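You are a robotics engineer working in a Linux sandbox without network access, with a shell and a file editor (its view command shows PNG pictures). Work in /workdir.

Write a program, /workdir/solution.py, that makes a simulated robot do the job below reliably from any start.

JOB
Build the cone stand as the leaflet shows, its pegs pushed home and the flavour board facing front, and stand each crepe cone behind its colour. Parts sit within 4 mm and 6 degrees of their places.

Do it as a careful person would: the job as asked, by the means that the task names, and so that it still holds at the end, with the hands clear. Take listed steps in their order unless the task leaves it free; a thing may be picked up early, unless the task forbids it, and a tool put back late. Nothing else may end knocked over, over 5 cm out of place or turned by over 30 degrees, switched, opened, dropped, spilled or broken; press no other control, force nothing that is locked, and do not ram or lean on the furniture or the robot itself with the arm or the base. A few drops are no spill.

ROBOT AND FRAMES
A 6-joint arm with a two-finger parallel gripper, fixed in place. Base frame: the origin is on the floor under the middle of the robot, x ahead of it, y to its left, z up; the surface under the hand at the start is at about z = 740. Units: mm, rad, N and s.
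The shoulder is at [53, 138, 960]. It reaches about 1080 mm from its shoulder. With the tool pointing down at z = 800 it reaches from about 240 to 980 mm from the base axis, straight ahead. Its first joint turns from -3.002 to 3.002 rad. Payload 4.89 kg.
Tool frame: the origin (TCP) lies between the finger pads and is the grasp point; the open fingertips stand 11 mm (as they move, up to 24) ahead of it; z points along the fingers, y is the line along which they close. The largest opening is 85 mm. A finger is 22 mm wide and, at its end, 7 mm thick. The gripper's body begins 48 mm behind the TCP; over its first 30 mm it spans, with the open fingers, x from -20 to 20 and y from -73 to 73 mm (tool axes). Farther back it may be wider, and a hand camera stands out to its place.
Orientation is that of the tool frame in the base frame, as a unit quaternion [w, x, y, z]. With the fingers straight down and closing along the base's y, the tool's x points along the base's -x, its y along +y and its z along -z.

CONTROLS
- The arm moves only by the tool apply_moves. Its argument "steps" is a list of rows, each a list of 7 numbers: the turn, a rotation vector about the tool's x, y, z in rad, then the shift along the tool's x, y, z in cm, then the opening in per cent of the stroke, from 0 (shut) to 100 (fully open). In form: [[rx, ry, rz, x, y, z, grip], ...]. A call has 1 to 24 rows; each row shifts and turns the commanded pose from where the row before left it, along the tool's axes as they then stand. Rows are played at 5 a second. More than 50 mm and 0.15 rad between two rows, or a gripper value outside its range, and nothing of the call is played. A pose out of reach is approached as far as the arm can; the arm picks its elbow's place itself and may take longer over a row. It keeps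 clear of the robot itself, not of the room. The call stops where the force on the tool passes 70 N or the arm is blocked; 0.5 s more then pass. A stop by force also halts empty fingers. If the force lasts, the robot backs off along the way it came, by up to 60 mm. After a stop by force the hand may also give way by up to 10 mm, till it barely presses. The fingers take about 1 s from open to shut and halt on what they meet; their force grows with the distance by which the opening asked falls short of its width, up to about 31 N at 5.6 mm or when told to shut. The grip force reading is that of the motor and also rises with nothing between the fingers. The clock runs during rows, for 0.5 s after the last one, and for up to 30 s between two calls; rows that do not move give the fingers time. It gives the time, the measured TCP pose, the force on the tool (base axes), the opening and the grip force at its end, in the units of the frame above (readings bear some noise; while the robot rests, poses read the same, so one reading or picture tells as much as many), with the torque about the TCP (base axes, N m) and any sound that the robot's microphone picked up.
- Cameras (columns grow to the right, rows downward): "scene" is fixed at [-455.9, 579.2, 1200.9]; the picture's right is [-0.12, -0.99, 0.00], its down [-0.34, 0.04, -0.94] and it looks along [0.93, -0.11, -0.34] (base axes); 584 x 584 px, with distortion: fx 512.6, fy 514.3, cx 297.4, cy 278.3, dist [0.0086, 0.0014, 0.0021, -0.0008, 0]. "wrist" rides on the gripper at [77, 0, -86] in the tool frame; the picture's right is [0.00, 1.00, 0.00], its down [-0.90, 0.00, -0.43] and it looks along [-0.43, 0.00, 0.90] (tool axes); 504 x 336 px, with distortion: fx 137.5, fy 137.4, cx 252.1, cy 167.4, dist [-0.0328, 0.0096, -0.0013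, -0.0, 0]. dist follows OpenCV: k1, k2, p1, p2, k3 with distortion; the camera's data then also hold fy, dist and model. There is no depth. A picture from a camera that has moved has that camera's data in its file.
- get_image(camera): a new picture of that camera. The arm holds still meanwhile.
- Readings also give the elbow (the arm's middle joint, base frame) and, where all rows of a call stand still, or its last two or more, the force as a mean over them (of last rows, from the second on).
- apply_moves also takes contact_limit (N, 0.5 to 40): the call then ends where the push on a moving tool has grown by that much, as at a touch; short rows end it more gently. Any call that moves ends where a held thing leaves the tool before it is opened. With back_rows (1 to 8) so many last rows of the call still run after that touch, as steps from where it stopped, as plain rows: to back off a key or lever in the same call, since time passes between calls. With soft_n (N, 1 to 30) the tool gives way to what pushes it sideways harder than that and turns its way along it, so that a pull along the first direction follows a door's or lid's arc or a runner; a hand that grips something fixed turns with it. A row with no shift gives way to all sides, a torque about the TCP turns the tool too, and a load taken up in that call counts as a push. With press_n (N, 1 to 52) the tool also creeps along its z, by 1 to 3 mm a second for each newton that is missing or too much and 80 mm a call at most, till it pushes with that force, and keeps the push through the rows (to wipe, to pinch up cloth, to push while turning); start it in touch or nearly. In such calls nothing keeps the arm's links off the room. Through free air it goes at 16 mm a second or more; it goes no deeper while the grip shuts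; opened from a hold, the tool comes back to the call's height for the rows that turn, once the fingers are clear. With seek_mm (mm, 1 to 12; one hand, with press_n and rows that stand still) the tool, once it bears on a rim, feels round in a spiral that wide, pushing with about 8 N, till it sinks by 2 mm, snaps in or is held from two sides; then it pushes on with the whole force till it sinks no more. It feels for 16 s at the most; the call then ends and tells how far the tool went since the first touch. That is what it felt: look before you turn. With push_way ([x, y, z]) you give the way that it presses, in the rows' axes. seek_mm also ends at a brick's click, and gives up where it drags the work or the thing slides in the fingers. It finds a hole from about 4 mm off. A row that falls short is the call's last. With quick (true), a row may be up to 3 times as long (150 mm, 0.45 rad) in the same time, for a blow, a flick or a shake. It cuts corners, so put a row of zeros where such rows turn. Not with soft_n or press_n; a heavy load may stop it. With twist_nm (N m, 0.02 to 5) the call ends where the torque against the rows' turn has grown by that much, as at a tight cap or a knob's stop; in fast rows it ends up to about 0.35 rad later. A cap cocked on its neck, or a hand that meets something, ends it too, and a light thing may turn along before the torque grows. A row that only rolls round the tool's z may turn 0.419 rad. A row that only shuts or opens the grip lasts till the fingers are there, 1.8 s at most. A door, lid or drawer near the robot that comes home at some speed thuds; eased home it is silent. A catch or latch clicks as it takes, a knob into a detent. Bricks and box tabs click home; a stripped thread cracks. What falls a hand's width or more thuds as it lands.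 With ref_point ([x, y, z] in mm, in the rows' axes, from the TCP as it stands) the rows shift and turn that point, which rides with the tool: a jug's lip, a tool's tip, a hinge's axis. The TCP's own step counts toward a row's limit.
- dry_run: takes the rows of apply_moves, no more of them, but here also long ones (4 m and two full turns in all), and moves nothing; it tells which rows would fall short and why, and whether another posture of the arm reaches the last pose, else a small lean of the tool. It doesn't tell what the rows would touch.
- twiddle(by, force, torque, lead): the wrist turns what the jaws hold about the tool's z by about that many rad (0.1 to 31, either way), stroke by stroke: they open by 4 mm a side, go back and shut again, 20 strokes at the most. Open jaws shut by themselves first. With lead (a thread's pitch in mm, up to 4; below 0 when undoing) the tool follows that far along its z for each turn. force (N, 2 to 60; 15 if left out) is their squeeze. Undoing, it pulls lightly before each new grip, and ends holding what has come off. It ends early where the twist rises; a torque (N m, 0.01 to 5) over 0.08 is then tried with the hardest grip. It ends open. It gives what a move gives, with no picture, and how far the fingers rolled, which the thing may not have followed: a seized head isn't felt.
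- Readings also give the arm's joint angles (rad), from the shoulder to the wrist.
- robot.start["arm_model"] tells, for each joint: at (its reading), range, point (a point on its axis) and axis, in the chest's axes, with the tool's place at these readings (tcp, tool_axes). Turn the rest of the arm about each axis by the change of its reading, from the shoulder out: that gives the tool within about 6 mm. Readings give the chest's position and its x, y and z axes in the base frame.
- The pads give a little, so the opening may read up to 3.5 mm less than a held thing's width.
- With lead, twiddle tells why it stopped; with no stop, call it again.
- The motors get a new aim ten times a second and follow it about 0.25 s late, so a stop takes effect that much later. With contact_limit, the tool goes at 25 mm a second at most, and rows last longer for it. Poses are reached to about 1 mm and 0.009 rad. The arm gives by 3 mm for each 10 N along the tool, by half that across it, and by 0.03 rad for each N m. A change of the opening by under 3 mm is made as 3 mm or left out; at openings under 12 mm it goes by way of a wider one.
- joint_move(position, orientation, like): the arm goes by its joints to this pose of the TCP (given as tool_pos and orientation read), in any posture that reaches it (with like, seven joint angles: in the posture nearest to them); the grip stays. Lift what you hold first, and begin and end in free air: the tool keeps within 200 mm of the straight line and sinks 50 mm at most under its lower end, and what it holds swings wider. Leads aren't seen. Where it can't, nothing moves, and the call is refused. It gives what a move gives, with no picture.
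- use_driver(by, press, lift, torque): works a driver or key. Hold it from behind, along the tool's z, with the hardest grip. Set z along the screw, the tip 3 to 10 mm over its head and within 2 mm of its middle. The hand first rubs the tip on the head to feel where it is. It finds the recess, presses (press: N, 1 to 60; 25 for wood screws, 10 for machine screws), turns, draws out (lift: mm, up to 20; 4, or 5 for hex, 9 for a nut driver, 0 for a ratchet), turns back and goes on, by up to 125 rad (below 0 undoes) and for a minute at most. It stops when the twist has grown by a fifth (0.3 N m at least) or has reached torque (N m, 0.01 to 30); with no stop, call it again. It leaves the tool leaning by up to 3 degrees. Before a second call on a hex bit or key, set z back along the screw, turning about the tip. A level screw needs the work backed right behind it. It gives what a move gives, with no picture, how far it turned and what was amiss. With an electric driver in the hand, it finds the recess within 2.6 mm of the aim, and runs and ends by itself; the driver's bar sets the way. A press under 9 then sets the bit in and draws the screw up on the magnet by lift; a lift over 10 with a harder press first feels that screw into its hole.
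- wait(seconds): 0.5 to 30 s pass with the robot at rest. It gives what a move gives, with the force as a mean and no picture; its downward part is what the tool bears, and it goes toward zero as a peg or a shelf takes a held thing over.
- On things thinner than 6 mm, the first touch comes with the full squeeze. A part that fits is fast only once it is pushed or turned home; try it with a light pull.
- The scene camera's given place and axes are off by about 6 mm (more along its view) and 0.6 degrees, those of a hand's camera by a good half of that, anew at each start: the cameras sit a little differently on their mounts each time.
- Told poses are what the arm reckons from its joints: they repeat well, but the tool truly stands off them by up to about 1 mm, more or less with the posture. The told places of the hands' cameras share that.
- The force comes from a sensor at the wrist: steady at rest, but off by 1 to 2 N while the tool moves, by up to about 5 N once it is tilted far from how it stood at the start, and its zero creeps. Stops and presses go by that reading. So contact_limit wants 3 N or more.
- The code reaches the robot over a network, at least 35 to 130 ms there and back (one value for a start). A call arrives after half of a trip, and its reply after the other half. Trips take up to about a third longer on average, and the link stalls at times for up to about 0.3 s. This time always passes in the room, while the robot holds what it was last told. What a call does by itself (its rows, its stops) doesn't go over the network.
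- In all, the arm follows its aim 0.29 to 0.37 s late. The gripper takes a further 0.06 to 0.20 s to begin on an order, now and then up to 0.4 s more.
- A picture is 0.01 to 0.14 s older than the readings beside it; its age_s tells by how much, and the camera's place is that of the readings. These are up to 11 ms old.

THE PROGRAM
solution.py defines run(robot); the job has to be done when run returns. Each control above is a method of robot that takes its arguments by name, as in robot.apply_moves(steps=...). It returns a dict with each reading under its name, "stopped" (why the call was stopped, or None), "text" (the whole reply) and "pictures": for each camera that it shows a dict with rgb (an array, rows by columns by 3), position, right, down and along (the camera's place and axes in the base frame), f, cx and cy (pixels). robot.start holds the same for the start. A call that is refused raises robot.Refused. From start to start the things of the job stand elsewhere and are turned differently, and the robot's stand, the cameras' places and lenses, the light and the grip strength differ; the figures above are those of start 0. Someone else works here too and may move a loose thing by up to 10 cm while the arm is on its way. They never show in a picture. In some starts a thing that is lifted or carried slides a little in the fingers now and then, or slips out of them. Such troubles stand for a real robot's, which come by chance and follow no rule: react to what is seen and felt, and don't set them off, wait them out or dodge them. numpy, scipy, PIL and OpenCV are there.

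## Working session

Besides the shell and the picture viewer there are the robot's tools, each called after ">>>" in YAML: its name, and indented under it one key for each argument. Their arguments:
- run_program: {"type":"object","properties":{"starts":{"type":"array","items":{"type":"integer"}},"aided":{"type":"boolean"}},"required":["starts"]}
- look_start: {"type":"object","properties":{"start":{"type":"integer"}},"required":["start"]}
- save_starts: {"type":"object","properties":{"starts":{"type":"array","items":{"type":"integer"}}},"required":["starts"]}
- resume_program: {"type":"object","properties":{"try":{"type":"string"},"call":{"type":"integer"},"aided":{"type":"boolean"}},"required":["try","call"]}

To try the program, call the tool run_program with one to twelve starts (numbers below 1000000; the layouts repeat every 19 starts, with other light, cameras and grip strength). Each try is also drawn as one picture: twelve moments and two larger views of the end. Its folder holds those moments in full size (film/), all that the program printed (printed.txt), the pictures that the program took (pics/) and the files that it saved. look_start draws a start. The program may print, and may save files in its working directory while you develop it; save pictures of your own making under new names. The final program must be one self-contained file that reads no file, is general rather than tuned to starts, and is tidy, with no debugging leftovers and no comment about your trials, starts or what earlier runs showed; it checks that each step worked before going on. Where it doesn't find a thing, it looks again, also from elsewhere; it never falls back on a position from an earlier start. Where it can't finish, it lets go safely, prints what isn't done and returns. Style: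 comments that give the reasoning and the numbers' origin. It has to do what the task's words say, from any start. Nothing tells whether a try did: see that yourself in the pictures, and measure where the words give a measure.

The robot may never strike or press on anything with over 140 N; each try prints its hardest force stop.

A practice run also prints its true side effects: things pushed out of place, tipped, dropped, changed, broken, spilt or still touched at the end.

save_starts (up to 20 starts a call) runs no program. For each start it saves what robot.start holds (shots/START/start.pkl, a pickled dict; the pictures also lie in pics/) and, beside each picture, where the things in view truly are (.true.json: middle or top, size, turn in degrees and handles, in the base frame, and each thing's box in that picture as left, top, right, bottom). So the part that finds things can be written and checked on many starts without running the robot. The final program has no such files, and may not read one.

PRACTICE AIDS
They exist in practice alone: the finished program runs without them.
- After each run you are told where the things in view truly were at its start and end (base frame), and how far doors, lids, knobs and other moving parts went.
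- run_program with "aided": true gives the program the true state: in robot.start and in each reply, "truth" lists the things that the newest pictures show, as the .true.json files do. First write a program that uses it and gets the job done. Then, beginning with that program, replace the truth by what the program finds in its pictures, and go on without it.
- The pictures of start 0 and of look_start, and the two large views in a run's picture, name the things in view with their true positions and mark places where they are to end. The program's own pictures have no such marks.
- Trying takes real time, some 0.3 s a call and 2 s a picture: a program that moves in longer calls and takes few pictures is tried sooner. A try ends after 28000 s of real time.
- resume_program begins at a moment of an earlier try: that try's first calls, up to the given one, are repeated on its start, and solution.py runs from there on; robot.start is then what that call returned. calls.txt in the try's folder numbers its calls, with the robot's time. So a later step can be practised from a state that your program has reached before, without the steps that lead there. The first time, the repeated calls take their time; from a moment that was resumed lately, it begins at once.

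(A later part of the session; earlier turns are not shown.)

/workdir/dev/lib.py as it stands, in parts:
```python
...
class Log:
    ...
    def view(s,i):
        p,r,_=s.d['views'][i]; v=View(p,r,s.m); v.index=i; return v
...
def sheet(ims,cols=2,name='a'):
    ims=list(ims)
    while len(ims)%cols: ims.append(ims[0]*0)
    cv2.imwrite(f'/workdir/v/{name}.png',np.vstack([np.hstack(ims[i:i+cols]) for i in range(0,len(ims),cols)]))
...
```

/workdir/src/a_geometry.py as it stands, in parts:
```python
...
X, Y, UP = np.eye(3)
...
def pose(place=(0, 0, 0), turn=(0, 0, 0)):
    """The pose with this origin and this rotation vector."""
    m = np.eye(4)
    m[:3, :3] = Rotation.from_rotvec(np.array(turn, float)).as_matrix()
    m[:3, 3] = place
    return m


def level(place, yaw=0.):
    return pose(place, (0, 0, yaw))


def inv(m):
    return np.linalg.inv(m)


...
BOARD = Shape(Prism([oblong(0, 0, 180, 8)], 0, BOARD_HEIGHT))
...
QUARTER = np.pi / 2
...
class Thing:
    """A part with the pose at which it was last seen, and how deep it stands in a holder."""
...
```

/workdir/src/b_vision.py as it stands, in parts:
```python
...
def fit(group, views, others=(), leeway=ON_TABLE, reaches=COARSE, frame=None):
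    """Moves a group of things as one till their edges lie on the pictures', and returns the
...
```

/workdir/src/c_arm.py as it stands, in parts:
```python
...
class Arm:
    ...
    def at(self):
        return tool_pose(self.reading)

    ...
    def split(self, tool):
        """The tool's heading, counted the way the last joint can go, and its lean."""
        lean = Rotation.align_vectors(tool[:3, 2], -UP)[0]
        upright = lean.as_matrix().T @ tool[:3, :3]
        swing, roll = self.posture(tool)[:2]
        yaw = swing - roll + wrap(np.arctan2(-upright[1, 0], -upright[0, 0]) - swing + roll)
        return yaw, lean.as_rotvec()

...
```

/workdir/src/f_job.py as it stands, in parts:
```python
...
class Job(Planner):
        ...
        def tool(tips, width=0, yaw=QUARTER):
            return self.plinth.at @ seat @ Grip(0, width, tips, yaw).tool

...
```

```bash
cd /workdir && sed -n 171,216p runs/048_start305/trace.txt | cut -c1-220; echo ==== 303; sed -n 183,215p runs/048_start303/trace.txt | cut -c1-220; cat dev/state.py; cat dev/q23.py
```

```text
== point 8 board call 302 t 551.40
#65 #66 #67 #68 spot board 0.96 [-0.3 1.3 0.0]
patches [0.8 0.5 0.4] [-0.1 -1.6 -0.1]
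patches [0.329 0.335 0.307] [-0.019 -0.001 0.020]
patches [0.320 0.368 0.336] [0.014 0.003 -0.012]
patches [0.332 0.419 0.390] [-0.016 -0.188 -0.063]
colours (red yellow brown)
plan board 8.10 0.000 [-0.0 0.0 -1.0] 0
#69 spot board 0.95 [0.027 -0.046 0.000]
#70 spot board 0.98 [-0.205 0.321 0.000]
gripped 7.90 43.70 [0.500 -0.200 0.100]
lifted 7.90 [0.3 0.3 -0.6]
#71 #72 stand 0.88 [0.0 1.2 -0.7] -0.000
#73 stand 0.79 [0.138 -0.211 0.404] -0.001
poke False -13.10 [-2.3 -3.1 -2.0] [0.340 -0.120 0.220]
felt -2.01
centred [0.0 -0.5 0.1] [0.015 -0.012 0.010]
poke False -2.30 [1.1 -0.1 1.6] [0.120 0.140 0.080]
#74 stand 0.90 [1.2 5.2 -1.1] 0.021
#75 stand 0.84 [-0.3 0.3 0.6] 0.001
poke False -9.80 [-2.4 -2.2 -0.3] [0.160 -0.150 0.160]
felt 0.80
centred [0.061 -0.020 0.041] [0.014 -0.001 0.009]
poke False -3.90 [1.5 -0.1 -1.0] [0.070 0.040 -0.070]
centred [0.167 0.054 0.066] [-0.003 -0.009 -0.000]
poke False -0.80 [1.5 0.0 1.0] [0.200 0.240 0.020]
#76 stand 0.89 [0.4 0.7 -0.4] 0.005
#77 stand 0.84 [-0.076 0.081 0.444] 0.000
poke False -10.40 [-1.3 -2.6 -1.4] [0.310 -0.080 0.120]
felt 0.91
centred [0.216 -0.370 0.398] [0.013 0.001 0.004]
poke False -7.50 [1.0 0.0 -0.4] [-0.140 -0.020 0.000]
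centred [0.3 0.5 0.7] [0.005 -0.001 0.005]
poke False 0.10 [1.9 0.6 1.6] [0.060 -0.110 0.070]
#78 stand 0.89 [-0.121 0.074 -0.384] -0.001
#79 stand 0.83 [0.246 0.076 0.360] 0.001
poke False -15.70 [-0.5 -2.6 -0.7] [0.100 -0.210 0.160]
felt -4.10
stopped stopped in row 2: the force on the tool passed its limit at 75 N (the readings are from after the st
centred [0.9 4.0 8.5] [0.066 0.009 0.000]
poke False 0.10 [1.7 -0.1 1.0] [0.090 -0.100 -0.070]
stopped stopped in row 3: the force on the tool passed its limit at 73 N (the readings are from after the st
centred [0.8 3.3 7.9] [0.041 0.004 -0.001]
poke False 0.10 [1.2 0.8 1.0] [0.040 -0.170 -0.040]
TROUBLE board the board did not find its groove [544.7 448.2 857.0]
== point 9 board call 409 t 714.70
==== 303
== point 9 board call 315 t 671.20
#76 #77 #78 #79 spot board 0.96 [0.7 1.2 0.0]
patches [0.9 0.5 0.4] [-0.0 -1.6 -0.1]
patches [0.338 0.351 0.315] [0.038 0.035 0.032]
patches [0.338 0.388 0.350] [0.036 0.017 0.037]
patches [0.346 0.419 0.420] [-0.107 -0.229 -0.050]
colours (red yellow brown)
plan board 8.10 0.000 [-0.0 0.0 -1.0] 0
#80 spot board 0.93 [0.1 1.0 0.0]
#81 spot board 0.90 [-0.6 -0.1 0.0]
gripped 8.00 33.40 [-0.4 -0.9 0.0]
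lifted 8.00 [-0.6 -0.4 -1.6]
#82 #83 stand 0.83 [0.257 -0.431 -0.174] -0.002
#84 stand 0.77 [-0.070 0.111 -0.133] 0.001
poke False -3.50 [0.3 -0.3 -1.1] [0.000 0.020 -0.010]
felt 7.87
centred [0.101 -0.329 0.123] [0.001 -0.004 0.003]
poke True -9.40 [0.2 -0.1 -1.2] [0.020 0.020 0.000]
wall [-0.4 -0.7 19.5] [0.5 -0.2 -1.2] [0.070 0.060 0.020]
poke True -3.60 [-0.500 -0.500 -0.400] [-0.070 -0.050 -0.060]
in [-0.6 -0.7 14.1] [-0.500 -0.500 -0.400] [0.000 0.010 -0.040]
#85 stand 0.93 [-0.8 -0.1 -0.0] 0.003
board top 14.63 2.53
BOARD HIGH 14.63 2.53
board top -0.77 -0.87
== point 10 cone call 383 t 787.80
#86 #87 #88 #89 spot cone 0.93 [0.6 -1.1 0.0]
spot cone 0.96 [0.6 -1.3 0.0]
spot cone 1.01 [0.2 -1.2 0.0]
spot cone 0.97 [0.2 -1.4 0.0]
spot cone 0.99 [0.4 -1.0 0.0]
spot cone 0.99 [0.3 -1.3 0.0]
fruit [-0.5 -0.5 -0.4 -0.4 0.2 0.2] [0.362 0.173 -0.102 -0.140 -0.186 -0.104]

STATE = pickle.loads(base64.b64decode(b'gASVSCMAAAAAAAB9lCiMA3RhZ5SMA3BlZ5SMBGNhbGyUS5+MBXN0YXJ0lH2UKIwHc3RvcHBlZJROjAR0ZXh0lFhnAQAAdGltZV9zOiAwLjAKdG9vbF9wb3M6IFszODAuNCwgMzk4LjMsIDEwOTkuM10Kb3JpZW50YXRpb246IFswLjAsIDAuMCwgMS4wLCAwLjBdCmNvbnRhY3RfZm9yY2U6IFswLjAsIDAuMCwgMC4wXQp0b3JxdWU6IFswLjAsIDAuMCwgMC4wXQp3aWR0aDogODUuMgpncmlwcGVyX2ZvcmNlOiAwLjAKam9pbnQgYW5nbGVzOiBbMC42MjgsIDAuMDA5LCAwLjAsIDEuNjc0LCAxLjY4MiwgMS41NzEsIDAuNjI3XQplbGJvdzogWzU5LjAsIDguMCwgMTM4NC45XQpjaGVzdCBwb3NpdGlvbjogWzAuMSwgLTAuMCwgOTYwLjFdCmNoZXN0IGF4ZXM6IFtbMS4wLCAwLjAwMDIsIDAuMF0sIFstMC4wMDAyLCAxLjAsIDAuMF0sIFswLjAsIDAuMCwgMS4wXV2UjAZ0aW1lX3OURwAAAAAAAAAAjAh0b29sX3Bvc5RdlChHQHfGZmZmZmZHQHjkzMzMzM1HQJEtMzMzMzNljAtvcmllbnRhdGlvbpRdlChHAAAAAAAAAABHAAAAAAAAAABHP/AAAAAAAABHAAAAAAAAAABljA1jb250YWN0X2ZvcmNllF2UKEcAAAAAAAAAAEcAAAAAAAAAAEcAAAAAAAAAAGWMBnRvcnF1ZZRdlChHAAAAAAAAAABHAAAAAAAAAABHAAAAAAAAAABljAV3aWR0aJRHQFVMzMzMzM2MDWdyaXBwZXJfZm9yY2WURwAAAAAAAAAAjAxqb2ludCBhbmdsZXOUXZQoRz/kGJN0vGp/Rz+CbpeNT987RwAAAAAAAAAARz/6yLQ5WBBiRz/66XjU/fO2Rz/5ItDlYEGJRz/kEGJN0vGqZYwFZWxib3eUXZQoR0BNgAAAAAAAR0AgAAAAAAAAR0CVo5mZmZmaZYwOY2hlc3QgcG9zaXRpb26UXZQoRz+5mZmZmZmaR4AAAAAAAAAAR0COAMzMzMzNZYwKY2hlc3QgYXhlc5RdlChdlChHP/AAAAAAAABHPyo24uscQy1HAAAAAAAAAABlXZQoR78qNuLrHEMtRz/wAAAAAAAARwAAAAAAAAAAZV2UKEcAAAAAAAAAAEcAAAAAAAAAAEc/8AAAAAAAAGVljAlhcm1fbW9kZWyUfZQojAJhdJRdlChHP+QVdonKGL1HP4GCqZML4N9HAAAAAAAAAABHP/rHww0waitHP/rqyGBWge1HP/khQm/nGKhHP+QSmIj4YaZljAVyYW5nZZRdlChdlChHwAe8ifQKKHhHQAe8ifQKKHhlXZQoR7/6h2nsLORlRz//RrzoUzsQZV2UKEcAAAAAAAAAAEcAA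AAAAAAAAGVdlChHP6HfuTibUgBHQAbmEoOQQtllXZQoR7/ybkOqebuuR0ATDxqfvnbJZV2UKEfAB7yJ9AooeEdAB7yJ9AooeGVdlChHwAhvRJEpiJBHQAhvRJEpiJBlZYwFcG9pbnSUXZQoXZQoR0BOAAAAAAAARwAAAAAAAAAARwAAAAAAAAAAZV2UKEfANQAAAAAAAEdAW+zMzMzMzUcAAAAAAAAAAGVdlChHwDUAAAAAAABHQFvszMzMzM1HAAAAAAAAAABlXZQoR0BNZmZmZmZmR0AfMzMzMzMzR0B6kAAAAAAAZV2UKEdAd2GZmZmZmkdAbZMzMzMzM0dAd9ZmZmZmZmVdlChHQHK5mZmZmZpHQHU2ZmZmZmZHQHfWZmZmZmZlXZQoR0B3yAAAAAAAR0B44ZmZmZmaR0BxlmZmZmZmZWWMBGF4aXOUXZQoXZQoRwAAAAAAAAAARwAAAAAAAAAARz/wAAAAAAAAZV2UKEe/4sspXp4bCUc/6eaa1Cw8n0cAAAAAAAAAAGVdlChHAAAAAAAAAABHAAAAAAAAAABHAAAAAAAAAABlXZQoR7/iyylenhsJRz/p5prULDyfRwAAAAAAAAAAZV2UKEc/4sspXp4bCUe/6eaa1Cw8n0cAAAAAAAAAAGVdlChHv+nmmtQsPJ9Hv+LLKV6eGwlHAAAAAAAAAABlXZQoR78qNuLrHEMtRz8qNuLrHEMtR7/wAAAAAAAAZWWMBnNsaWRlc5RdlCiJiYmJiYmJZYwDdGNwlF2UKEdAd8gAAAAAAEdAeOMzMzMzM0dAYWmZmZmZmmWMCXRvb2xfYXhlc5RdlChdlChHv/AAAAAAAABHvzo24uscQy1HPyo24uscQy1lXZQoR786NuLrHEMtRz/wAAAAAAAARz8qNuLrHEMtZV2UKEe/Kjbi6xxDLUc/Kjbi6xxDLUe/8AAAAAAAAGVldXWMBW1vdW50lH2UKIwHc2FtcGxlc5RdlCiMFm51bXB5Ll9jb3JlLm11bHRpYXJyYXmUjAxfcmVjb25zdHJ1Y3SUk5SMBW51bXB5lIwHbmRhcnJheZSTlEsAhZRDAWKUh5RSlChLAUsESwSGlGhOjAVkdHlwZZSTlIwCZjiUiYiHlFKUKEsDjAE8lE5OTkr/////Sv////9LAHSUYolDgCHVwbOrqk0/IqFiQz7h7L+IbDumj5DbvzAzMzMzM1NA8KvcT/7/7z9wuUEZ46hTPwAa0KpgBTu/MzMzMzMz4z//C1VYwyBNPzCYLaGMkNu/pAafBD/h7D8wMzMzM5NVwAAAAAAAAAAAAAAAAAAAAAAAAAAAAAAAAAAAAAAAAPA/lHSUYmhNaFBLAIWUaFKHlFKUKEsBSwRLBIaUaFqJQ4CSQyQ0U6RQP1drFKIz4ey/w2lOKruQ27+okJjgFR9TQFF8INP8/+8/+rqa8HL9WD+i1ctdG3NLv2RYNsxvlOA/J0isn2ImVz/Qk3TctJDbv86MOwQ04ew/YNKGI+iMVcAAAAAAAAAAAAAAAAAAAAAAAAAAAAAAAAAAAAAAAADwP5R0lGJoTWhQSwCFlGhSh5RSlChLAUsESwSGlGhaiUOAb7JcDxGXDL9qKvYihuPsv3sCc6sCh9u/6AW7VAj1UkCBZ5+c///vP233rlUXtis/s10nsf+xQr9glbcliMbgP+mu8Yx+20M/Rj1edwKH27+VhQ7DhePsPxByhHh5llXAAAAAAAAAAAAAAAAAAAAAAAAAAAAAAAAAAAAAAAAA8D+UdJRiaE1oUEsAhZRoUoeUUpQoSwFLBEsEhpRoWolDgGebA3Zfhky/w9XGDcTk7L8bHA3Sx4Hbv/Ah5j8N+lJAdc0n7vn/7z95js3knVQnP7+Brp3Hp2O/+FzFLxbw0D/lcYCkwl9iP1XLDF3Lgdu/4UyVP77k7D/QnoO3L55VwAAAAAAAAAAAAAAAAAAAAAAAAAAAAAAAAAAAAAAAAPA/lHSUYmhNaFBLAIWUaFKHlFKUKEsBSwRLBIaUaFqJQ4B/Ab0xoqdMP1lvbP1G6uy/a2WziZNq27/wPzwAePNSQL0Fv5L8/+8/iMLo+AgNWD+6tSSDOElRv+iYlEUFBt8/mJWeCizsWT+WEnO7jGrbvxbI6ZVG6uw/qNMaY8OHVcAAAAAAAAAAAAAAAAAAAAAAAAAAAAAAAAAAAAAAAADwP5R0lGJoTWhQSwCFlGhSh5RSlChLAUsESwSGlGhaiUOAqHa1+hcyGL/n8BiF/ebsvzA8LNZweNu/WJLRAqP7UkA93eOJ///vP83x1hQ/Byo/ew5PhSG9RL9pKXVI+q7lP3Up3YgzhkU/qjWBr3B42792qZQQ/ebsP9j/AouCnFXAAAAAAAAAAAAAAAAAAAAAAAAAAAAAAAAAA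AAAAAAA8D+UdJRiaE1oUEsAhZRoUoeUUpQoSwFLBEsEhpRoWolDgMoCoW+W0kE/8gueduDg7L/yEnk/G5Lbv2jXcJPZHFNAc5Hf7v7/7z/axs7PYRNMP36BnHFtcUG/KDmFHXnd7T/Dgf2KGdZLP74YRR0Zktu/qT5TeuDg7D9goilmOoVVwAAAAAAAAAAAAAAAAAAAAAAAAAAAAAAAAAAAAAAAAPA/lHSUYmhNaFBLAIWUaFKHlFKUKEsBSwRLBIaUaFqJQ4AplT2+XBcoP4DjLCg/2+y/rN0k2Kap27/kpZDVhnlTQFMpAbH//+8/8aCRcDHDDL88dTWQS69BPwAQIRj9T+A/gMn5Jna5QL8oGl7+pqnbv4LShts+2+w/cEs3toSGVcAAAAAAAAAAAAAAAAAAAAAAAAAAAAAAAAAAAAAAAADwP5R0lGJoTWhQSwCFlGhSh5RSlChLAUsESwSGlGhaiUOA0lNr/lB+Vj9E38o5+eTsv1cN2uTigNu/0O8PCAb3UkAp9Xik/f/vP50lUqDFEFA/tUAyJu2VUj8AU0d2qTboP+tYdTd9wUO/DH5ZZueA27+k25Lr+eTsP8hoXRDzlVXAAAAAAAAAAAAAAAAAAAAAAAAAAAAAAAAAAAAAAAAA8D+UdJRiaE1oUEsAhZRoUoeUUpQoSwFLBEsEhpRoWolDgALNgn4U106/7kqdLLDd7L92u3VwcJ/bv7BUPgInKFNAmFhpwv7/7z+wHU+9rBtEv1/ABSWdbU2/gCHH+LcI7T8t+syUA95BPyIS4ulyn9u/stcyRLDd7D9gcUR7uaNVwAAAAAAAAAAAAAAAAAAAAAAAAAAAAAAAAAAAAAAAAPA/lHSUYmhNaFBLAIWUaFKHlFKUKEsBSwRLBIaUaFqJQ4Dnictxq61Sv/tOa+656Oy//LUwBxtx278og0ujAhpTQLqYck/9/+8/y1nDi9TGWL8tCJK1OUhBPwD4xSwqt+i/P+uxdhxuUr+SzBwzFnHbv0vB8x276Ow/qGMNVAaJVcAAAAAAAAAAAAAAAAAAAAAAAAAAAAAAAAAAAAAAAADwP5R0lGJoTWhQSwCFlGhSh5RSlChLAUsESwSGlGhaiUOAT3YYXPZlSL8Z9y/ZUd/sv8iELiGfmNu/HIo5dVIKU0DaIdYy+//vP3WYIbWcUyk/cQC9aUV1Yb8Av9CUUF7qP9KNKlotb2A/Lhf3pKGY279nr+s2Td/sP5iZmZmZeVXAAAAAAAAAAAAAAAAAAAAAAAAAAAAAAAAAAAAAAAAA8D+UdJRiZYwEdG9sZJRoTWhQSwCFlGhSh5RSlChLAUsESwSGlGhaiUOAAODPpY5pJT/nG9aePOPsvxANGiE3iNu/LKONtEYXU0DZscOZ///vPwCIQ7ZrcTo/AG5L9lOaPr9cdn2REXHfPwB5p7g9gEM/EBM7dzaI27+Cq+5lPOPsP8dH55UiklXAAAAAAAAAAAAAAAAAAAAAAAAAAAAAAAAAAAAAAAAA8D+UdJRijAVlcnJvcpRoTWhQSwCFlGhSh5RSlChLAUsESwSGlGhaiUOAjPFGsOj/7z9yX1Rud39vPxCRB9Q1W2a/LAcZEMGKxj9IMpHJ8Hhvv7uMQSbv/+8/QXuZkMDAUj82wrFQyBH5P0j3D8VkZGY/GXSGMrmUUr/peRvR9v/vP/6wkVCEmRLAAAAAAAAAAAAAAAAAAAAAAAAAAAAAAAAAAAAAAAAA8D+UdJRijAVncmVlbpRdlChoS4wGc2NhbGFylJOUaFeMAmY0lImIh5RSlChLA2hbTk5OSv////9K/////0sAdJRiQwSQC2O+lIaUUpRosmi1QwQIB4q+lIaUUpRosmi1QwQA5pRAlIaUUpRldYwDYWltlGhNaFBLAIWUaFKHlFKUKEsBSwRLBIaUaFeMAmY4lImIh5RSlChLA2hbTk5OSv////9K/////0sAdJRiiUOAHqZc47Kv6L/TbWBtgFzkP8BvvUC2w1O/Itv5fmqBgUClfU4JeFzkPx6mXOOyr+g/dxZ8z/r1ZD8CAAAAAFh7QPUTfM/69WQ/Z3q9QLbDUz/QD+6b9//vvxSuR+F6so5AAAAAAAAAAAAAAAAAAAAAAAAAAAAAAAAAAAAAAAAA8D+UdJRijAdvcGVuaW5nlEs+jAdyZWFkaW5nlH2UKIwHc3RvcHBlZJROjAR0ZXh0lFjOAQAAdGltZV9zOiAyNjguNgp0b29sX3BvczogWzU2MC4xLCA0MzcuNSwgOTgyLjFdCm9yaWVudGF0aW9uOiBbLTAuMDAxLCAwLjMzOCwgMC45NDEsIDAuMDAxXQpjb250YWN0X2ZvcmNlOiBbLTAuMiwgMC41LCAwLjFdCm1lYW4gZm9yY2U6IFstMC4wNSwgM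C41MiwgMC4xM10KdG9ycXVlOiBbLTAuMDcsIC0wLjAyLCAtMC4wMV0Kd2lkdGg6IDYyLjQKZ3JpcHBlcl9mb3JjZTogMC4xCmpvaW50IGFuZ2xlczogWzAuNTE1LCAwLjQzMSwgMC4wLCAxLjQ1NiwgMS44ODgsIDEuNTY5LCAxLjIwNF0KZWxib3c6IFsyMTEuMiwgOTQuMCwgMTM0Ni4wXQpqb2ludHMgYWxsb3cgYSB0dXJuIGFib3V0IHRoZSB0b29sJ3MgeiBvZjogWzEuNzQ1LCAtNC4xODldCmNoZXN0IHBvc2l0aW9uOiBbMC4xLCAtMC4wLCA5NjAuMV0KY2hlc3QgYXhlczogW1sxLjAsIDAuMCwgMC4wXSwgWzAuMCwgMS4wLCAwLjBdLCBbMC4wLCAwLjAsIDEuMF1dlIwGdGltZV9zlEdAcMmZmZmZmowIdG9vbF9wb3OUXZQoR0CBgMzMzMzNR0B7WAAAAAAAR0COsMzMzMzNZYwLb3JpZW50YXRpb26UXZQoR79QYk3S8an8Rz/VocrAgxJvRz/uHKwIMSbpRz9QYk3S8an8ZYwNY29udGFjdF9mb3JjZZRdlChHv8mZmZmZmZpHP+AAAAAAAABHP7mZmZmZmZpljAptZWFuIGZvcmNllF2UKEe/qZmZmZmZmkc/4KPXCj1wpEc/wKPXCj1wpGWMBnRvcnF1ZZRdlChHv7HrhR64UexHv5R64UeuFHtHv4R64UeuFHtljAV3aWR0aJRHQE8zMzMzMzOMDWdyaXBwZXJfZm9yY2WURz+5mZmZmZmajAxqb2ludCBhbmdsZXOUXZQoRz/geuFHrhR7Rz/blYEGJN0vRwAAAAAAAAAARz/3S8an752yRz/+NT987ZFoRz/5Gp++dsi0Rz/zQ5WBBiTdZYwFZWxib3eUXZQoR0BqZmZmZmZmR0BXgAAAAAAAR0CVCAAAAAAAZYwpam9pbnRzIGFsbG93IGEgdHVybiBhYm91dCB0aGUgdG9vbCdzIHogb2aUXZQoRz/764UeuFHsR8AQwYk3S8aoZYwOY2hlc3QgcG9zaXRpb26UXZQoRz+5mZmZmZmaR4AAAAAAAAAAR0COAMzMzMzNZYwKY2hlc3QgYXhlc5RdlChdlChHP/AAAAAAAABHAAAAAAAAAABHAAAAAAAAAABlXZQoRwAAAAAAAAAARz/wAAAAAAAARwAAAAAAAAAAZV2UKEcAAAAAAAAAAEcAAAAAAAAAAEc/8AAAAAAAAGVldYwDam9ilH2UKIwFdGFibGWUaLJoV4wCZjiUiYiHlFKUKEsDaFtOTk5K/////0r/////SwB0lGJDCPOSL+NmI4dAlIaUUpSMBnBsaW50aJSMAVSUfZQojARuYW1llIwGcGxpbnRolIwCYXSUaE1oUEsAhZRoUoeUUpQoSwFLBEsEhpRoWolDgMsDDSD8s+g/5sbDaE9X5D8AAAAAAAAAAM+MrYSwlYBA5sbDaE9X5L/KAw0g/LPoPwAAAAAAAAAACJoSLpAceUAAAAAAAAAAAAAAAAAAAAAA/v//////7z/TrNf+xCOHQAAAAAAAAAAAAAAAAAAAAAAAAAAAAAAAAAAAAAAAAPA/lHSUYowEc3Vua5RLAIwGY29sb3VylE51hpSMBWxvb3NllF2UKGj2fZQoaPiMBWJvYXJklGj6aE1oUEsAhZRoUoeUUpQoSwFLBEsEhpRoWolDgC7MPJ+pDO8/Nzm29kv3zr8AAAAAAAAAAAAAAAAAIHFANzm29kv3zj8uzDyfqQzvPwAAAAAAAAAAAAAAAADQhEAAAAAAAAAAAAAAAAAAAAAAAAAAAAAA8D/zki/jZkOHQAAAAAAAAAAAAAAAAAAAAAAAAAAAAAAAAAAAAAAAAPA/lHSUYmoBAQAASxFqAgEAAE51hpRo9n2UKGj4jANwZWeUaPpoTWhQSwCFlGhSh5RSlChLAUsESwSGlGhaiUOAAAAA0KV3Z773///////vvwAAAAAAAAAAAAAAAABMhED3///////vPwAAANCld2e+AAAAAAAAAAAAAAAAAAA3wAAAAAAAAAAAAAAAAAAAAAAAAAAAAADwP/OSL+NmI4dAAAAAAAAAAAAAAAAAAAAAAAAAAAAAAAAAAAAAAAAA8D+UdJRiagEBAABLAGoCAQAATnWGlGj2fZQoaPhqEAEAAGj6aE1oUEsAhZRoUoeUUpQoSwFLBEsEhpRoWolDgEBb2Z5vg+i/IHn0VreR5L8AAAAAAAAAAAAAAAAAoGdAIHn0VreR5D9AW9meb4PovwAAAAAAAAAAAAAAAACQgUAAAAAAAAAAAAAAAAAAAAAAAAAAAAAA8D/zki/jZiOHQAAAAAAAAAAAAAAAAAAAAAAAAAAAAAAAA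AAAAAAAAPA/lHSUYmoBAQAASwBqAgEAAE51hpRo9n2UKGj4ahABAABo+mhNaFBLAIWUaFKHlFKUKEsBSwRLBIaUaFqJQ4BF9+bk///fP0HZKvB6tuu/AAAAAAAAAAAAAAAAAABiQEHZKvB6tus/Rffm5P//3z8AAAAAAAAAAAAAAAAA2H9AAAAAAAAAAAAAAAAAAAAAAAAAAAAAAPA/85Iv42Yjh0AAAAAAAAAAAAAAAAAAAAAAAAAAAAAAAAAAAAAAAADwP5R0lGJqAQEAAEsAagIBAABOdYaUaPZ9lCho+GoQAQAAaPpoTWhQSwCFlGhSh5RSlChLAUsESwSGlGhaiUOAEMa9am+D6D9O9w2Vt5HkPwAAAAAAAAAAAAAAAADEgUBO9w2Vt5HkvxDGvWpvg+g/AAAAAAAAAAAAAAAAAAAkQAAAAAAAAAAAAAAAAAAAAAAAAAAAAADwP/OSL+NmI4dAAAAAAAAAAAAAAAAAAAAAAAAAAAAAAAAAAAAAAAAA8D+UdJRiagEBAABLAGoCAQAATnWGlGj2fZQoaPiMBGNvbmWUaPpoTWhQSwCFlGhSh5RSlChLAUsESwSGlGhaiUOAAAAAAAAA8D8AAAAAAAAAAAAAAAAAAAAAAAAAAABQiUAAAAAAAAAAAAAAAAAAAPA/AAAAAAAAAAAAAAAAAIBVQAAAAAAAAAAAAAAAAAAAAAAAAAAAAADwP/OSL+NmS4dAAAAAAAAAAAAAAAAAAAAAAAAAAAAAAAAAAAAAAAAA8D+UdJRiagEBAABLRmoCAQAATnWGlGj2fZQoaPhqMQEAAGj6aE1oUEsAhZRoUoeUUpQoSwFLBEsEhpRoWolDgAAAAAAAAPA/AAAAAAAAAAAAAAAAAAAAAAAAAAAAYIdAAAAAAAAAAAAAAAAAAADwPwAAAAAAAAAAAAAAAAAAX0AAAAAAAAAAAAAAAAAAAAAAAAAAAAAA8D/zki/jZkuHQAAAAAAAAAAAAAAAAAAAAAAAAAAAAAAAAAAAAAAAAPA/lHSUYmoBAQAAS0ZqAgEAAE51hpRo9n2UKGj4ajEBAABo+mhNaFBLAIWUaFKHlFKUKEsBSwRLBIaUaFqJQ4AAAAAAAADwPwAAAAAAAAAAAAAAAAAAAAAAAAAAALCGQAAAAAAAAAAAAAAAAAAA8D8AAAAAAAAAAAAAAAAAgGxAAAAAAAAAAAAAAAAAAAAAAAAAAAAAAPA/85Iv42ZLh0AAAAAAAAAAAAAAAAAAAAAAAAAAAAAAAAAAAAAAAADwP5R0lGJqAQEAAEtGagIBAABOdYaUaPZ9lCho+GoxAQAAaPpoTWhQSwCFlGhSh5RSlChLAUsESwSGlGhaiUOAAAAAAAAA8D8AAAAAAAAAAAAAAAAAAAAAAAAAAABwhUAAAAAAAAAAAAAAAAAAAPA/AAAAAAAAAAAAAAAAAEBkQAAAAAAAAAAAAAAAAAAAAAAAAAAAAADwP/OSL+NmS4dAAAAAAAAAAAAAAAAAAAAAAAAAAAAAAAAAAAAAAAAA8D+UdJRiagEBAABLRmoCAQAATnWGlGj2fZQoaPhqMQEAAGj6aE1oUEsAhZRoUoeUUpQoSwFLBEsEhpRoWolDgAAAAAAAAPA/AAAAAAAAAAAAAAAAAAAAAAAAAAAAkIpAAAAAAAAAAAAAAAAAAADwPwAAAAAAAAAAAAAAAADAYkAAAAAAAAAAAAAAAAAAAAAAAAAAAAAA8D/zki/jZkuHQAAAAAAAAAAAAAAAAAAAAAAAAAAAAAAAAAAAAAAAAPA/lHSUYmoBAQAAS0ZqAgEAAE51hpRo9n2UKGj4ajEBAABo+mhNaFBLAIWUaFKHlFKUKEsBSwRLBIaUaFqJQ4AAAAAAAADwPwAAAAAAAAAAAAAAAAAAAAAAAAAAAKCIQAAAAAAAAAAAAAAAAAAA8D8AAAAAAAAAAAAAAAAAgGdAAAAAAAAAAAAAAAAAAAAAAAAAAAAAAPA/85Iv42ZLh0AAAAAAAAAAAAAAAAAAAAAAAAAAAAAAAAAAAAAAAADwP5R0lGJqAQEAAEtGagIBAABOdYaUZYwFYnVpbHSUXZQoaPZ9lCho+IwFY2hlZWuUaPpoTWhQSwCFlGhSh5RSlChLAUsESwSGlGhaiUOAywMNIPyz6D/mxsNoT1fkPwAAAAAAAAAAq+K0Xjp8g0DmxsNoT1fkv8oDDSD8s+g/AAAAAAAAAACaB8i7+iR1QAAAAAAAAAAAAAAAAAAAAAD+///////vP9Os1/7EY4dAAAAAAAAAAAAAAAAAAAAAAAAAAAAAAAAAAAAAAAAA8D+UdJRiagEBAABHAAAAAAAAAABqAgEAAE51hpRo9n2UKGj4amQBAABo+mhNaFBLAIWUaFKHlFKUKEsBSwRLBIaUa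FqJQ4DLAw0g/LPoP+bGw2hPV+Q/AAAAAAAAAACuE2Rvtil8QObGw2hPV+S/ygMNIPyz6D8AAAAAAAAAAKGunXktC35AAAAAAAAAAAAAAAAAAAAAAP7//////+8/06zX/sRjh0AAAAAAAAAAAAAAAAAAAAAAAAAAAAAAAAAAAAAAAADwP5R0lGJqAQEAAEcAAAAAAAAAAGoCAQAATnWGlGj2fZQoaPiMBXNoZWxmlGj6aE1oUEsAhZRoUoeUUpQoSwFLBEsEhpRoWolDgMsDDSD8s+g/5sbDaE9X5D8AAAAAAAAAAFBjqixjDIBA5sbDaE9X5L/KAw0g/LPoPwAAAAAAAAAAU+phYhLPd0AAAAAAAAAAAAAAAAAAAAAA/v//////7z/WrNf+xEOKQAAAAAAAAAAAAAAAAAAAAAAAAAAAAAAAAAAAAAAAAPA/lHSUYmoBAQAARwAAAAAAAAAAagIBAABOdYaUaPZ9lCho+Gp1AQAAaPpoTWhQSwCFlGhSh5RSlChLAUsESwSGlGhaiUOAywMNIPyz6D/mxsNoT1fkPwAAAAAAAAAAMIm8abKEgUDmxsNoT1fkv8oDDSD8s+g/AAAAAAAAAADgywPTFWF7QAAAAAAAAAAAAAAAAAAAAAD+///////vP9Ss1/7Eg4tAAAAAAAAAAAAAAAAAAAAAAAAAAAAAAAAAAAAAAAAA8D+UdJRiagEBAABHAAAAAAAAAABqAgEAAE51hpRljARoZWxklE6MBGhvbGSUaE1oUEsAhZRoUoeUUpQoSwFLBEsEhpRox4lDgPzqqa/9/++/pa+DuonYPr/816d9fhVXPwDEpnhN4sW/1EkBpKraPr/lLVfC///vP8WdtbbhhBe/AChtWQHg3z/fhLn5UBVXv8USlMtjsRe/aUD46P3/77/AMN3rYRQ2QAAAAAAAAAAAAAAAAAAAAAAAAAAAAAAAAAAAAAAAAPA/lHSUYnV1Lg=='))
exec(open('/workdir/dev/lib.py').read())
import re
for f in sorted(glob.glob('/workdir/runs/04[28]*/log.pkl')):
    d=pickle.load(open(f,'rb')); P=d['points']; out=[]
    for a,b in zip(P,P[1:]):
        name=a['tag']; rows=[]
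        for p,r,T in d['views'][a['view']:b['view']]:
            W={'cheek':26,'shelf':56,'peg':16,'board':8,'cone':49.5}[name]
            if abs(r['width']-W)>2.5 or not T: continue
            tool=tool_pose(r); C=[t for t in T if (name if name!='cone' else 'crepe') in t['name'] and 'holder' not in t['name']]
            if not C: continue
            t=min(C,key=lambda t:norm(tool[:3,3]-t['centre'])); q=put(inv(tool),t['centre'])
            if norm(q)<140: rows.append((r['time_s'],q,t['tilt']))
        for u,v in zip(rows,rows[1:]):
            if norm(v[1]-u[1])>3.5 : out.append('%s %.0f t%.0f-%.0f tilt%d'%(name,norm(v[1]-u[1]),u[0]-rows[0][0],v[0]-rows[0][0],v[2]))
    print(f.split('/')[3],out,[l.split()[1] for l in d['text'] if l.startswith('DROPPED')])
```

```bash
cd /workdir && mkdir -p old/048 && cp src/* old/048/ && sed -n '/^def match/,/^def calibrate/p' src/b_vision.py | head -130; cat > dev/q24.py <<'E'
exec(open('/workdir/dev/lib.py').read())
ims=[]
for run,i in (('048_start305',73),('048_start303',84),('048_start300',None),('048_start301',None)):
    L=Log(run)
    if i is None: i=[k for k,v in enumerate(L.d['views']) if abs(v[1]['width']-8)<1.5][2]
    v=L.view(i); ims.append(cv2.resize(v.rgb[...,::-1].astype(np.uint8),None,fx=1,fy=1))
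sheet(ims,2)
E
python3 dev/q24.py
```

```text
def match(view, thing, others, reach):
    """The thing's visible edge points in its own frame, and what the picture shows there."""
    rows = thing.shape.edges(put(inv(thing.at), view.eye))
    rows = rows[rows[:, 0, 2] >= thing.sunk - .01]
    seen = view.shows(put(thing.at, rows[:, 0] + .45 * rows[:, 2]),
                      [thing] + [t for t in others if t is not thing])
    rows = rows[seen]
    if not len(rows):
        return None
    found = view.edges_near(put(thing.at, rows[:, 0]), rows[:, 1] @ thing.at[:3, :3].T,
                            max(reach, 1.5 * thing.shape.rough))
    return (rows[:, 0], *found)


def solve(misses, trust, start, leeway, reach):
    """One robust Gauss-Newton step for misses(x), held toward x = 0 by the leeway."""
    leeway = np.asarray(leeway, float)
    free = np.flatnonzero(leeway)
    miss = misses(start)
    slopes = np.stack([(misses(start + 1e-4 * np.eye(len(start))[i]) - miss) / 1e-4
                       for i in free], 1)
    pull = leeway[free] ** -2
    step = np.zeros(len(free))
    for _ in range(8):
        weight = trust / (1 + ((miss + slopes @ step) / (.25 * reach)) ** 2)
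        step = np.linalg.solve(slopes.T @ (slopes * weight[:, None]) + np.diag(pull),
                               -slopes.T @ (weight * miss) - pull * start[free])
    result = start.copy()
    result[free] += step
    return result


def samples(layer, views, points, things):
    """A colour map's values at those of the points that the things don't hide, from all views."""
    return np.concatenate([view.sample(layer, points)[view.shows(points, things)]
                           for view in views])


def cone_bonus(cone, views, others):
    """A cone's rim hardly stands out from wood, while a shelf's hole passes for one. So its
    score rises by up to 0.15 where cream and crepe are seen, and falls by 0.35 where not."""
    # The crepe's band is so narrow that half of its points take on their neighbours' colours.
    seen = [samples(layer, views, put(cone.at, points), [cone, *others]) / enough
            for layer, points, enough in (("cream", CONE.cream, .9), ("crepe", CONE.crepe, .45))]
    return .5 * (min(1, *[s.mean() if len(s) else .7 for s in seen]) - .7)


def agreement(group, views, others=()):
    """The share of the things' visible edge points that have an edge within a pixel. A few
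    points agree by chance, so what is hardly in view gets a low score."""
    hits = []
    for view, thing in itertools.product(views, group):
        found = match(view, thing, [*group, *others], 1.5)
        if found:
            points, uv, normal, trust = found
            miss = ((view.pixels(put(thing.at, points)) - uv) * normal).sum(1)
            hits.extend(np.interp(abs(miss), (.7, 1.3), (1, 0)) * (trust > .15))
    share = sum(hits) / max(len(hits), 30 + 15 * (len(views) + len(group)))
    return share + (cone_bonus(group[0], views, others) if group[0].name == "cone" else 0)


def fit(group, views, others=(), leeway=ON_TABLE, reaches=COARSE, frame=None):
    """Moves a group of things as one till their edges lie on the pictures', and returns the
    agreement. The leeway counts along the frame's axes, by default the first thing's."""
    frame = group[0].at if frame is None else frame
    seats = [inv(frame) @ thing.at for thing in group]
    x = np.zeros(6)
    for reach in reaches:
        found = [(view, seat, match(view, thing, [*group, *others], reach))
                 for view in views for thing, seat in zip(group, seats)]
        found = [(view, put(seat, f[0]), *f[1:]) for view, seat, f in found if f]
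        if not found:
            return 0.

        def misses(x):
            at = frame @ pose(x[:3], x[3:])
            return np.concatenate([((view.pixels(put(at, points)) - uv) * normal).sum(1)
                                   for view, points, uv, normal, _ in found])

        x = solve(misses, np.concatenate([f[4] for f in found]), x, leeway,
                  reach * group[0].shape.rough)
        for thing, seat in zip(group, seats):
            thing.at = frame @ pose(x[:3], x[3:]) @ seat
    return agreement(group, views, others)


def calibrate(mount, views, thing):
```

View /workdir/v/a.png

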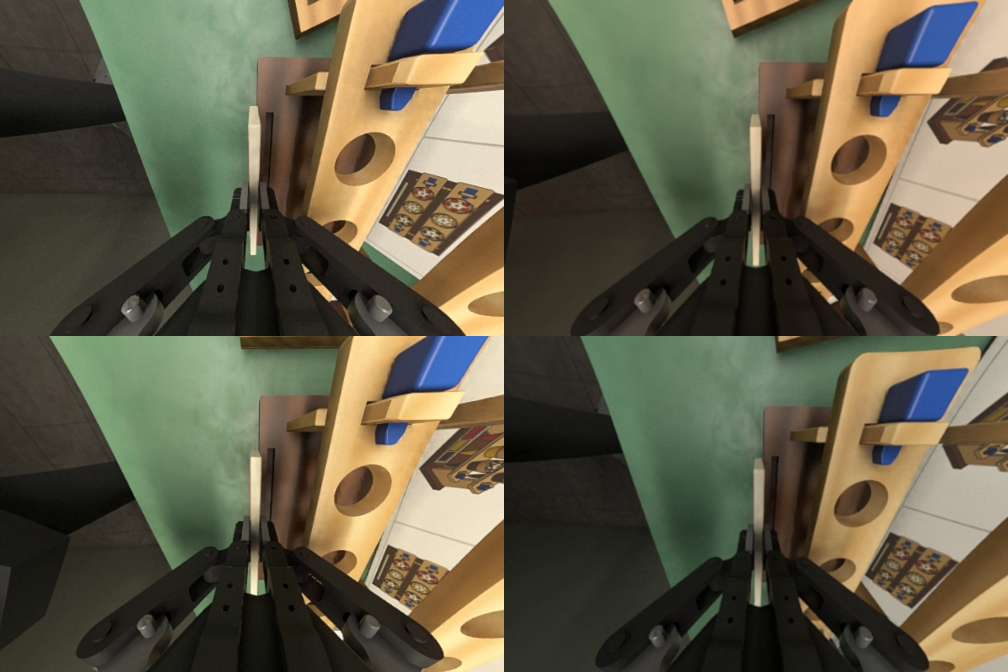

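```bash
cd /workdir && cat > dev/q25.py <<'E'
exec(open('/workdir/dev/lib.py').read())
for f in sorted(glob.glob('/workdir/runs/04[28]*/log.pkl')):
    run=f.split('/')[3]; L=Log(run)
    ks=[k for k,v in enumerate(L.d['views']) if abs(v[1]['width']-8)<1.5 and v[2]]
    out=[]
    for k in ks[2:3]:
        v=L.view(k); T=[t for t in L.d['views'][k][2] if t['name']=='flavour board' or ('board' in t['name'] and 'holder' not in t['name'])]
        if not T or T[0]['tilt']>1: continue
        t=T[0]; at=level(np.subtract(t['centre'],29*UP),np.radians(t['yaw']))
        if abs(at[:3,0]@v.tool[:3,0])<.9: at=at@level(0,QUARTER)
        h=inv(v.tool)@at; h[1,3]=0; h[:3,:3]=np.round(h[:3,:3]); at=v.tool@h
        for dx in (0,-3,3,-5,5):
            b=Thing('board',BOARD,at@pose(dx*X)); s=fit([b],[v],(),(4,.4,0,0,0,0),(4,3,2,1.5)); out.append('%.1f(%.2f)'%((inv(v.tool)@b.at-h)[0,3],s))
        print(run,h[:3,3],out)
E
python3 dev/q25.py
```

```text
042_start224 [-24.2    0.    67.01] ['-2.0(0.97)', '7.8(0.71)', '-2.1(0.97)', '9.1(0.58)', '-2.1(0.97)']
042_start23 [-24.39   0.    66.49] ['-1.2(0.97)', '-1.1(0.98)', '-1.2(0.97)', '-1.1(0.98)', '-1.2(0.97)']
042_start254 [-25.83   0.    66.79] ['-0.3(0.96)', '-0.1(0.97)', '-0.3(0.96)', '0.0(0.97)', '-0.4(0.95)']
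042_start256 [-24.47   0.    66.85] ['-2.1(0.96)', '-2.1(0.96)', '-2.2(0.96)', '4.1(0.82)', '-2.2(0.97)']
042_start269 [-23.65   0.    66.45] ['-0.9(0.98)', '-0.9(0.98)', '-0.9(0.98)', '-0.9(0.98)', '1.6(0.74)']
042_start271 [-25.16   0.    66.47] ['-0.5(0.98)', '-0.3(0.98)', '-0.6(0.97)', '6.3(0.67)', '-0.8(0.97)']
042_start283 [-26.41   0.    65.97] ['1.2(0.89)', '1.3(0.89)', '1.1(0.89)', '1.5(0.90)', '1.3(0.90)']
042_start298 [-27.16   0.    66.09] ['0.7(0.91)', '0.8(0.91)', '0.6(0.90)', '0.8(0.91)', '0.6(0.90)']
048_start300 [-24.98   0.    67.14] ['-1.0(0.94)', '-0.9(0.95)', '-1.1(0.93)', '-0.6(0.97)', '-1.1(0.93)']
048_start301 [-24.4    0.    66.88] ['-1.5(1.00)', '-1.4(1.00)', '-1.6(1.00)', '-1.4(1.00)', '-1.7(1.00)']
048_start302 [-27.07   0.    67.  ] ['-0.8(0.98)', '-0.7(0.98)', '-1.2(0.98)', '5.3(0.69)', '-1.6(0.96)']
048_start306 [-45.65   0.    66.48] ['0.1(1.00)', '0.2(1.00)', '0.0(1.00)', '0.2(1.00)', '-0.1(1.00)']
048_start307 [-23.38   0.    67.  ] ['-1.3(0.97)', '-1.4(0.97)', '-1.3(0.97)', '-1.4(0.97)', '4.3(0.85)']
048_start308 [-25.98   0.    66.68] ['-0.2(0.97)', '-0.1(0.98)', '-0.2(0.97)', '-0.1(0.98)', '-0.3(0.96)']
048_start309 [-25.33   0.    65.99] ['-0.9(0.95)', '-0.8(0.95)', '-0.9(0.95)', '-0.1(0.97)', '-1.0(0.95)']
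```

```bash
cd /workdir && sed -i 's/04\[28\]\*/0[2-4]*/' dev/q23.py && python3 dev/q23.py 2>&1 | grep -v "\[\] \[\]" | cut -c1-170 | tail -50
```

```text
031_start0 ['cone 5 t0-8 tilt1'] []
031_start7 ['cone 10 t0-8 tilt1', 'cone 4 t0-7 tilt1', 'cone 4 t0-8 tilt1'] []
032_start12 ['cone 7 t0-7 tilt2', 'cone 4 t7-9 tilt6', 'cone 7 t10-12 tilt8', 'cone 4 t12-14 tilt6'] []
032_start13 [] ['peg', 'peg', 'peg']
032_start14 [] ['cone']
032_start16 [] ['cone', 'cone', 'cone', 'cone', 'cone', 'cone', 'cone', 'cone', 'cone', 'cone', 'cone', 'cone']
032_start2 ['cone 14 t0-8 tilt2'] []
034_start1 ['shelf 4 t22-38 tilt2'] []
034_start17 ['shelf 6 t0-14 tilt0', 'shelf 6 t15-22 tilt0'] ['peg', 'peg']
042_start23 ['cone 9 t0-4 tilt1', 'cone 17 t0-7 tilt1'] ['shelf']
042_start254 ['cone 7 t0-7 tilt1'] []
042_start256 ['shelf 5 t12-17 tilt0'] ['shelf']
042_start271 ['cone 4 t0-8 tilt2'] []
042_start298 ['cheek 6 t0-5 tilt0'] ['peg']
043_start200 ['shelf 12 t0-7 tilt30'] ['shelf', 'shelf', 'peg', 'peg']
043_start201 [] ['peg']
043_start202 [] ['shelf']
043_start203 [] ['shelf', 'peg', 'peg', 'peg']
043_start204 ['cheek 4 t0-7 tilt1'] ['shelf', 'shelf', 'peg', 'peg', 'peg']
043_start205 [] ['shelf', 'peg']
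044_start200 [] ['shelf', 'shelf', 'peg', 'peg', 'peg']
044_start202 ['shelf 6 t0-15 tilt0'] ['peg']
044_start204 ['cheek 6 t0-9 tilt0'] ['shelf', 'shelf']
044_start206 ['shelf 4 t0-10 tilt0'] ['peg', 'peg']
044_start207 [] ['shelf']
044_start208 [] ['peg']
045_start204 [] ['shelf', 'shelf']
045_start207 ['cheek 7 t0-8 tilt2', 'cheek 44 t0-9 tilt34', 'shelf 6 t0-11 tilt180', 'shelf 7 t0-10 tilt0'] ['cheek', 'shelf', 'shelf', 'shelf', 'shelf']
046_start17 [] ['shelf']
046_start201 [] ['shelf']
046_start203 ['shelf 7 t0-14 tilt0'] ['shelf']
046_start205 [] ['shelf']
046_start207 [] ['shelf']
046_start283 [] ['shelf']
047_start203 ['cheek 6 t0-8 tilt0', 'shelf 7 t0-12 tilt0'] ['shelf']
048_start301 [] ['shelf', 'peg']
048_start304 ['cheek 5 t0-10 tilt1', 'shelf 7 t19-30 tilt2', 'shelf 5 t0-9 tilt3', 'board 5 t0-7 tilt4'] []
048_start305 ['board 10 t0-7 tilt9'] ['board']
048_start307 [] ['shelf']
048_start308 ['cheek 5 t7-21 tilt0', 'cone 21 t0-9 tilt1', 'cone 4 t9-16 tilt1', 'cone 5 t18-21 tilt2'] []
```

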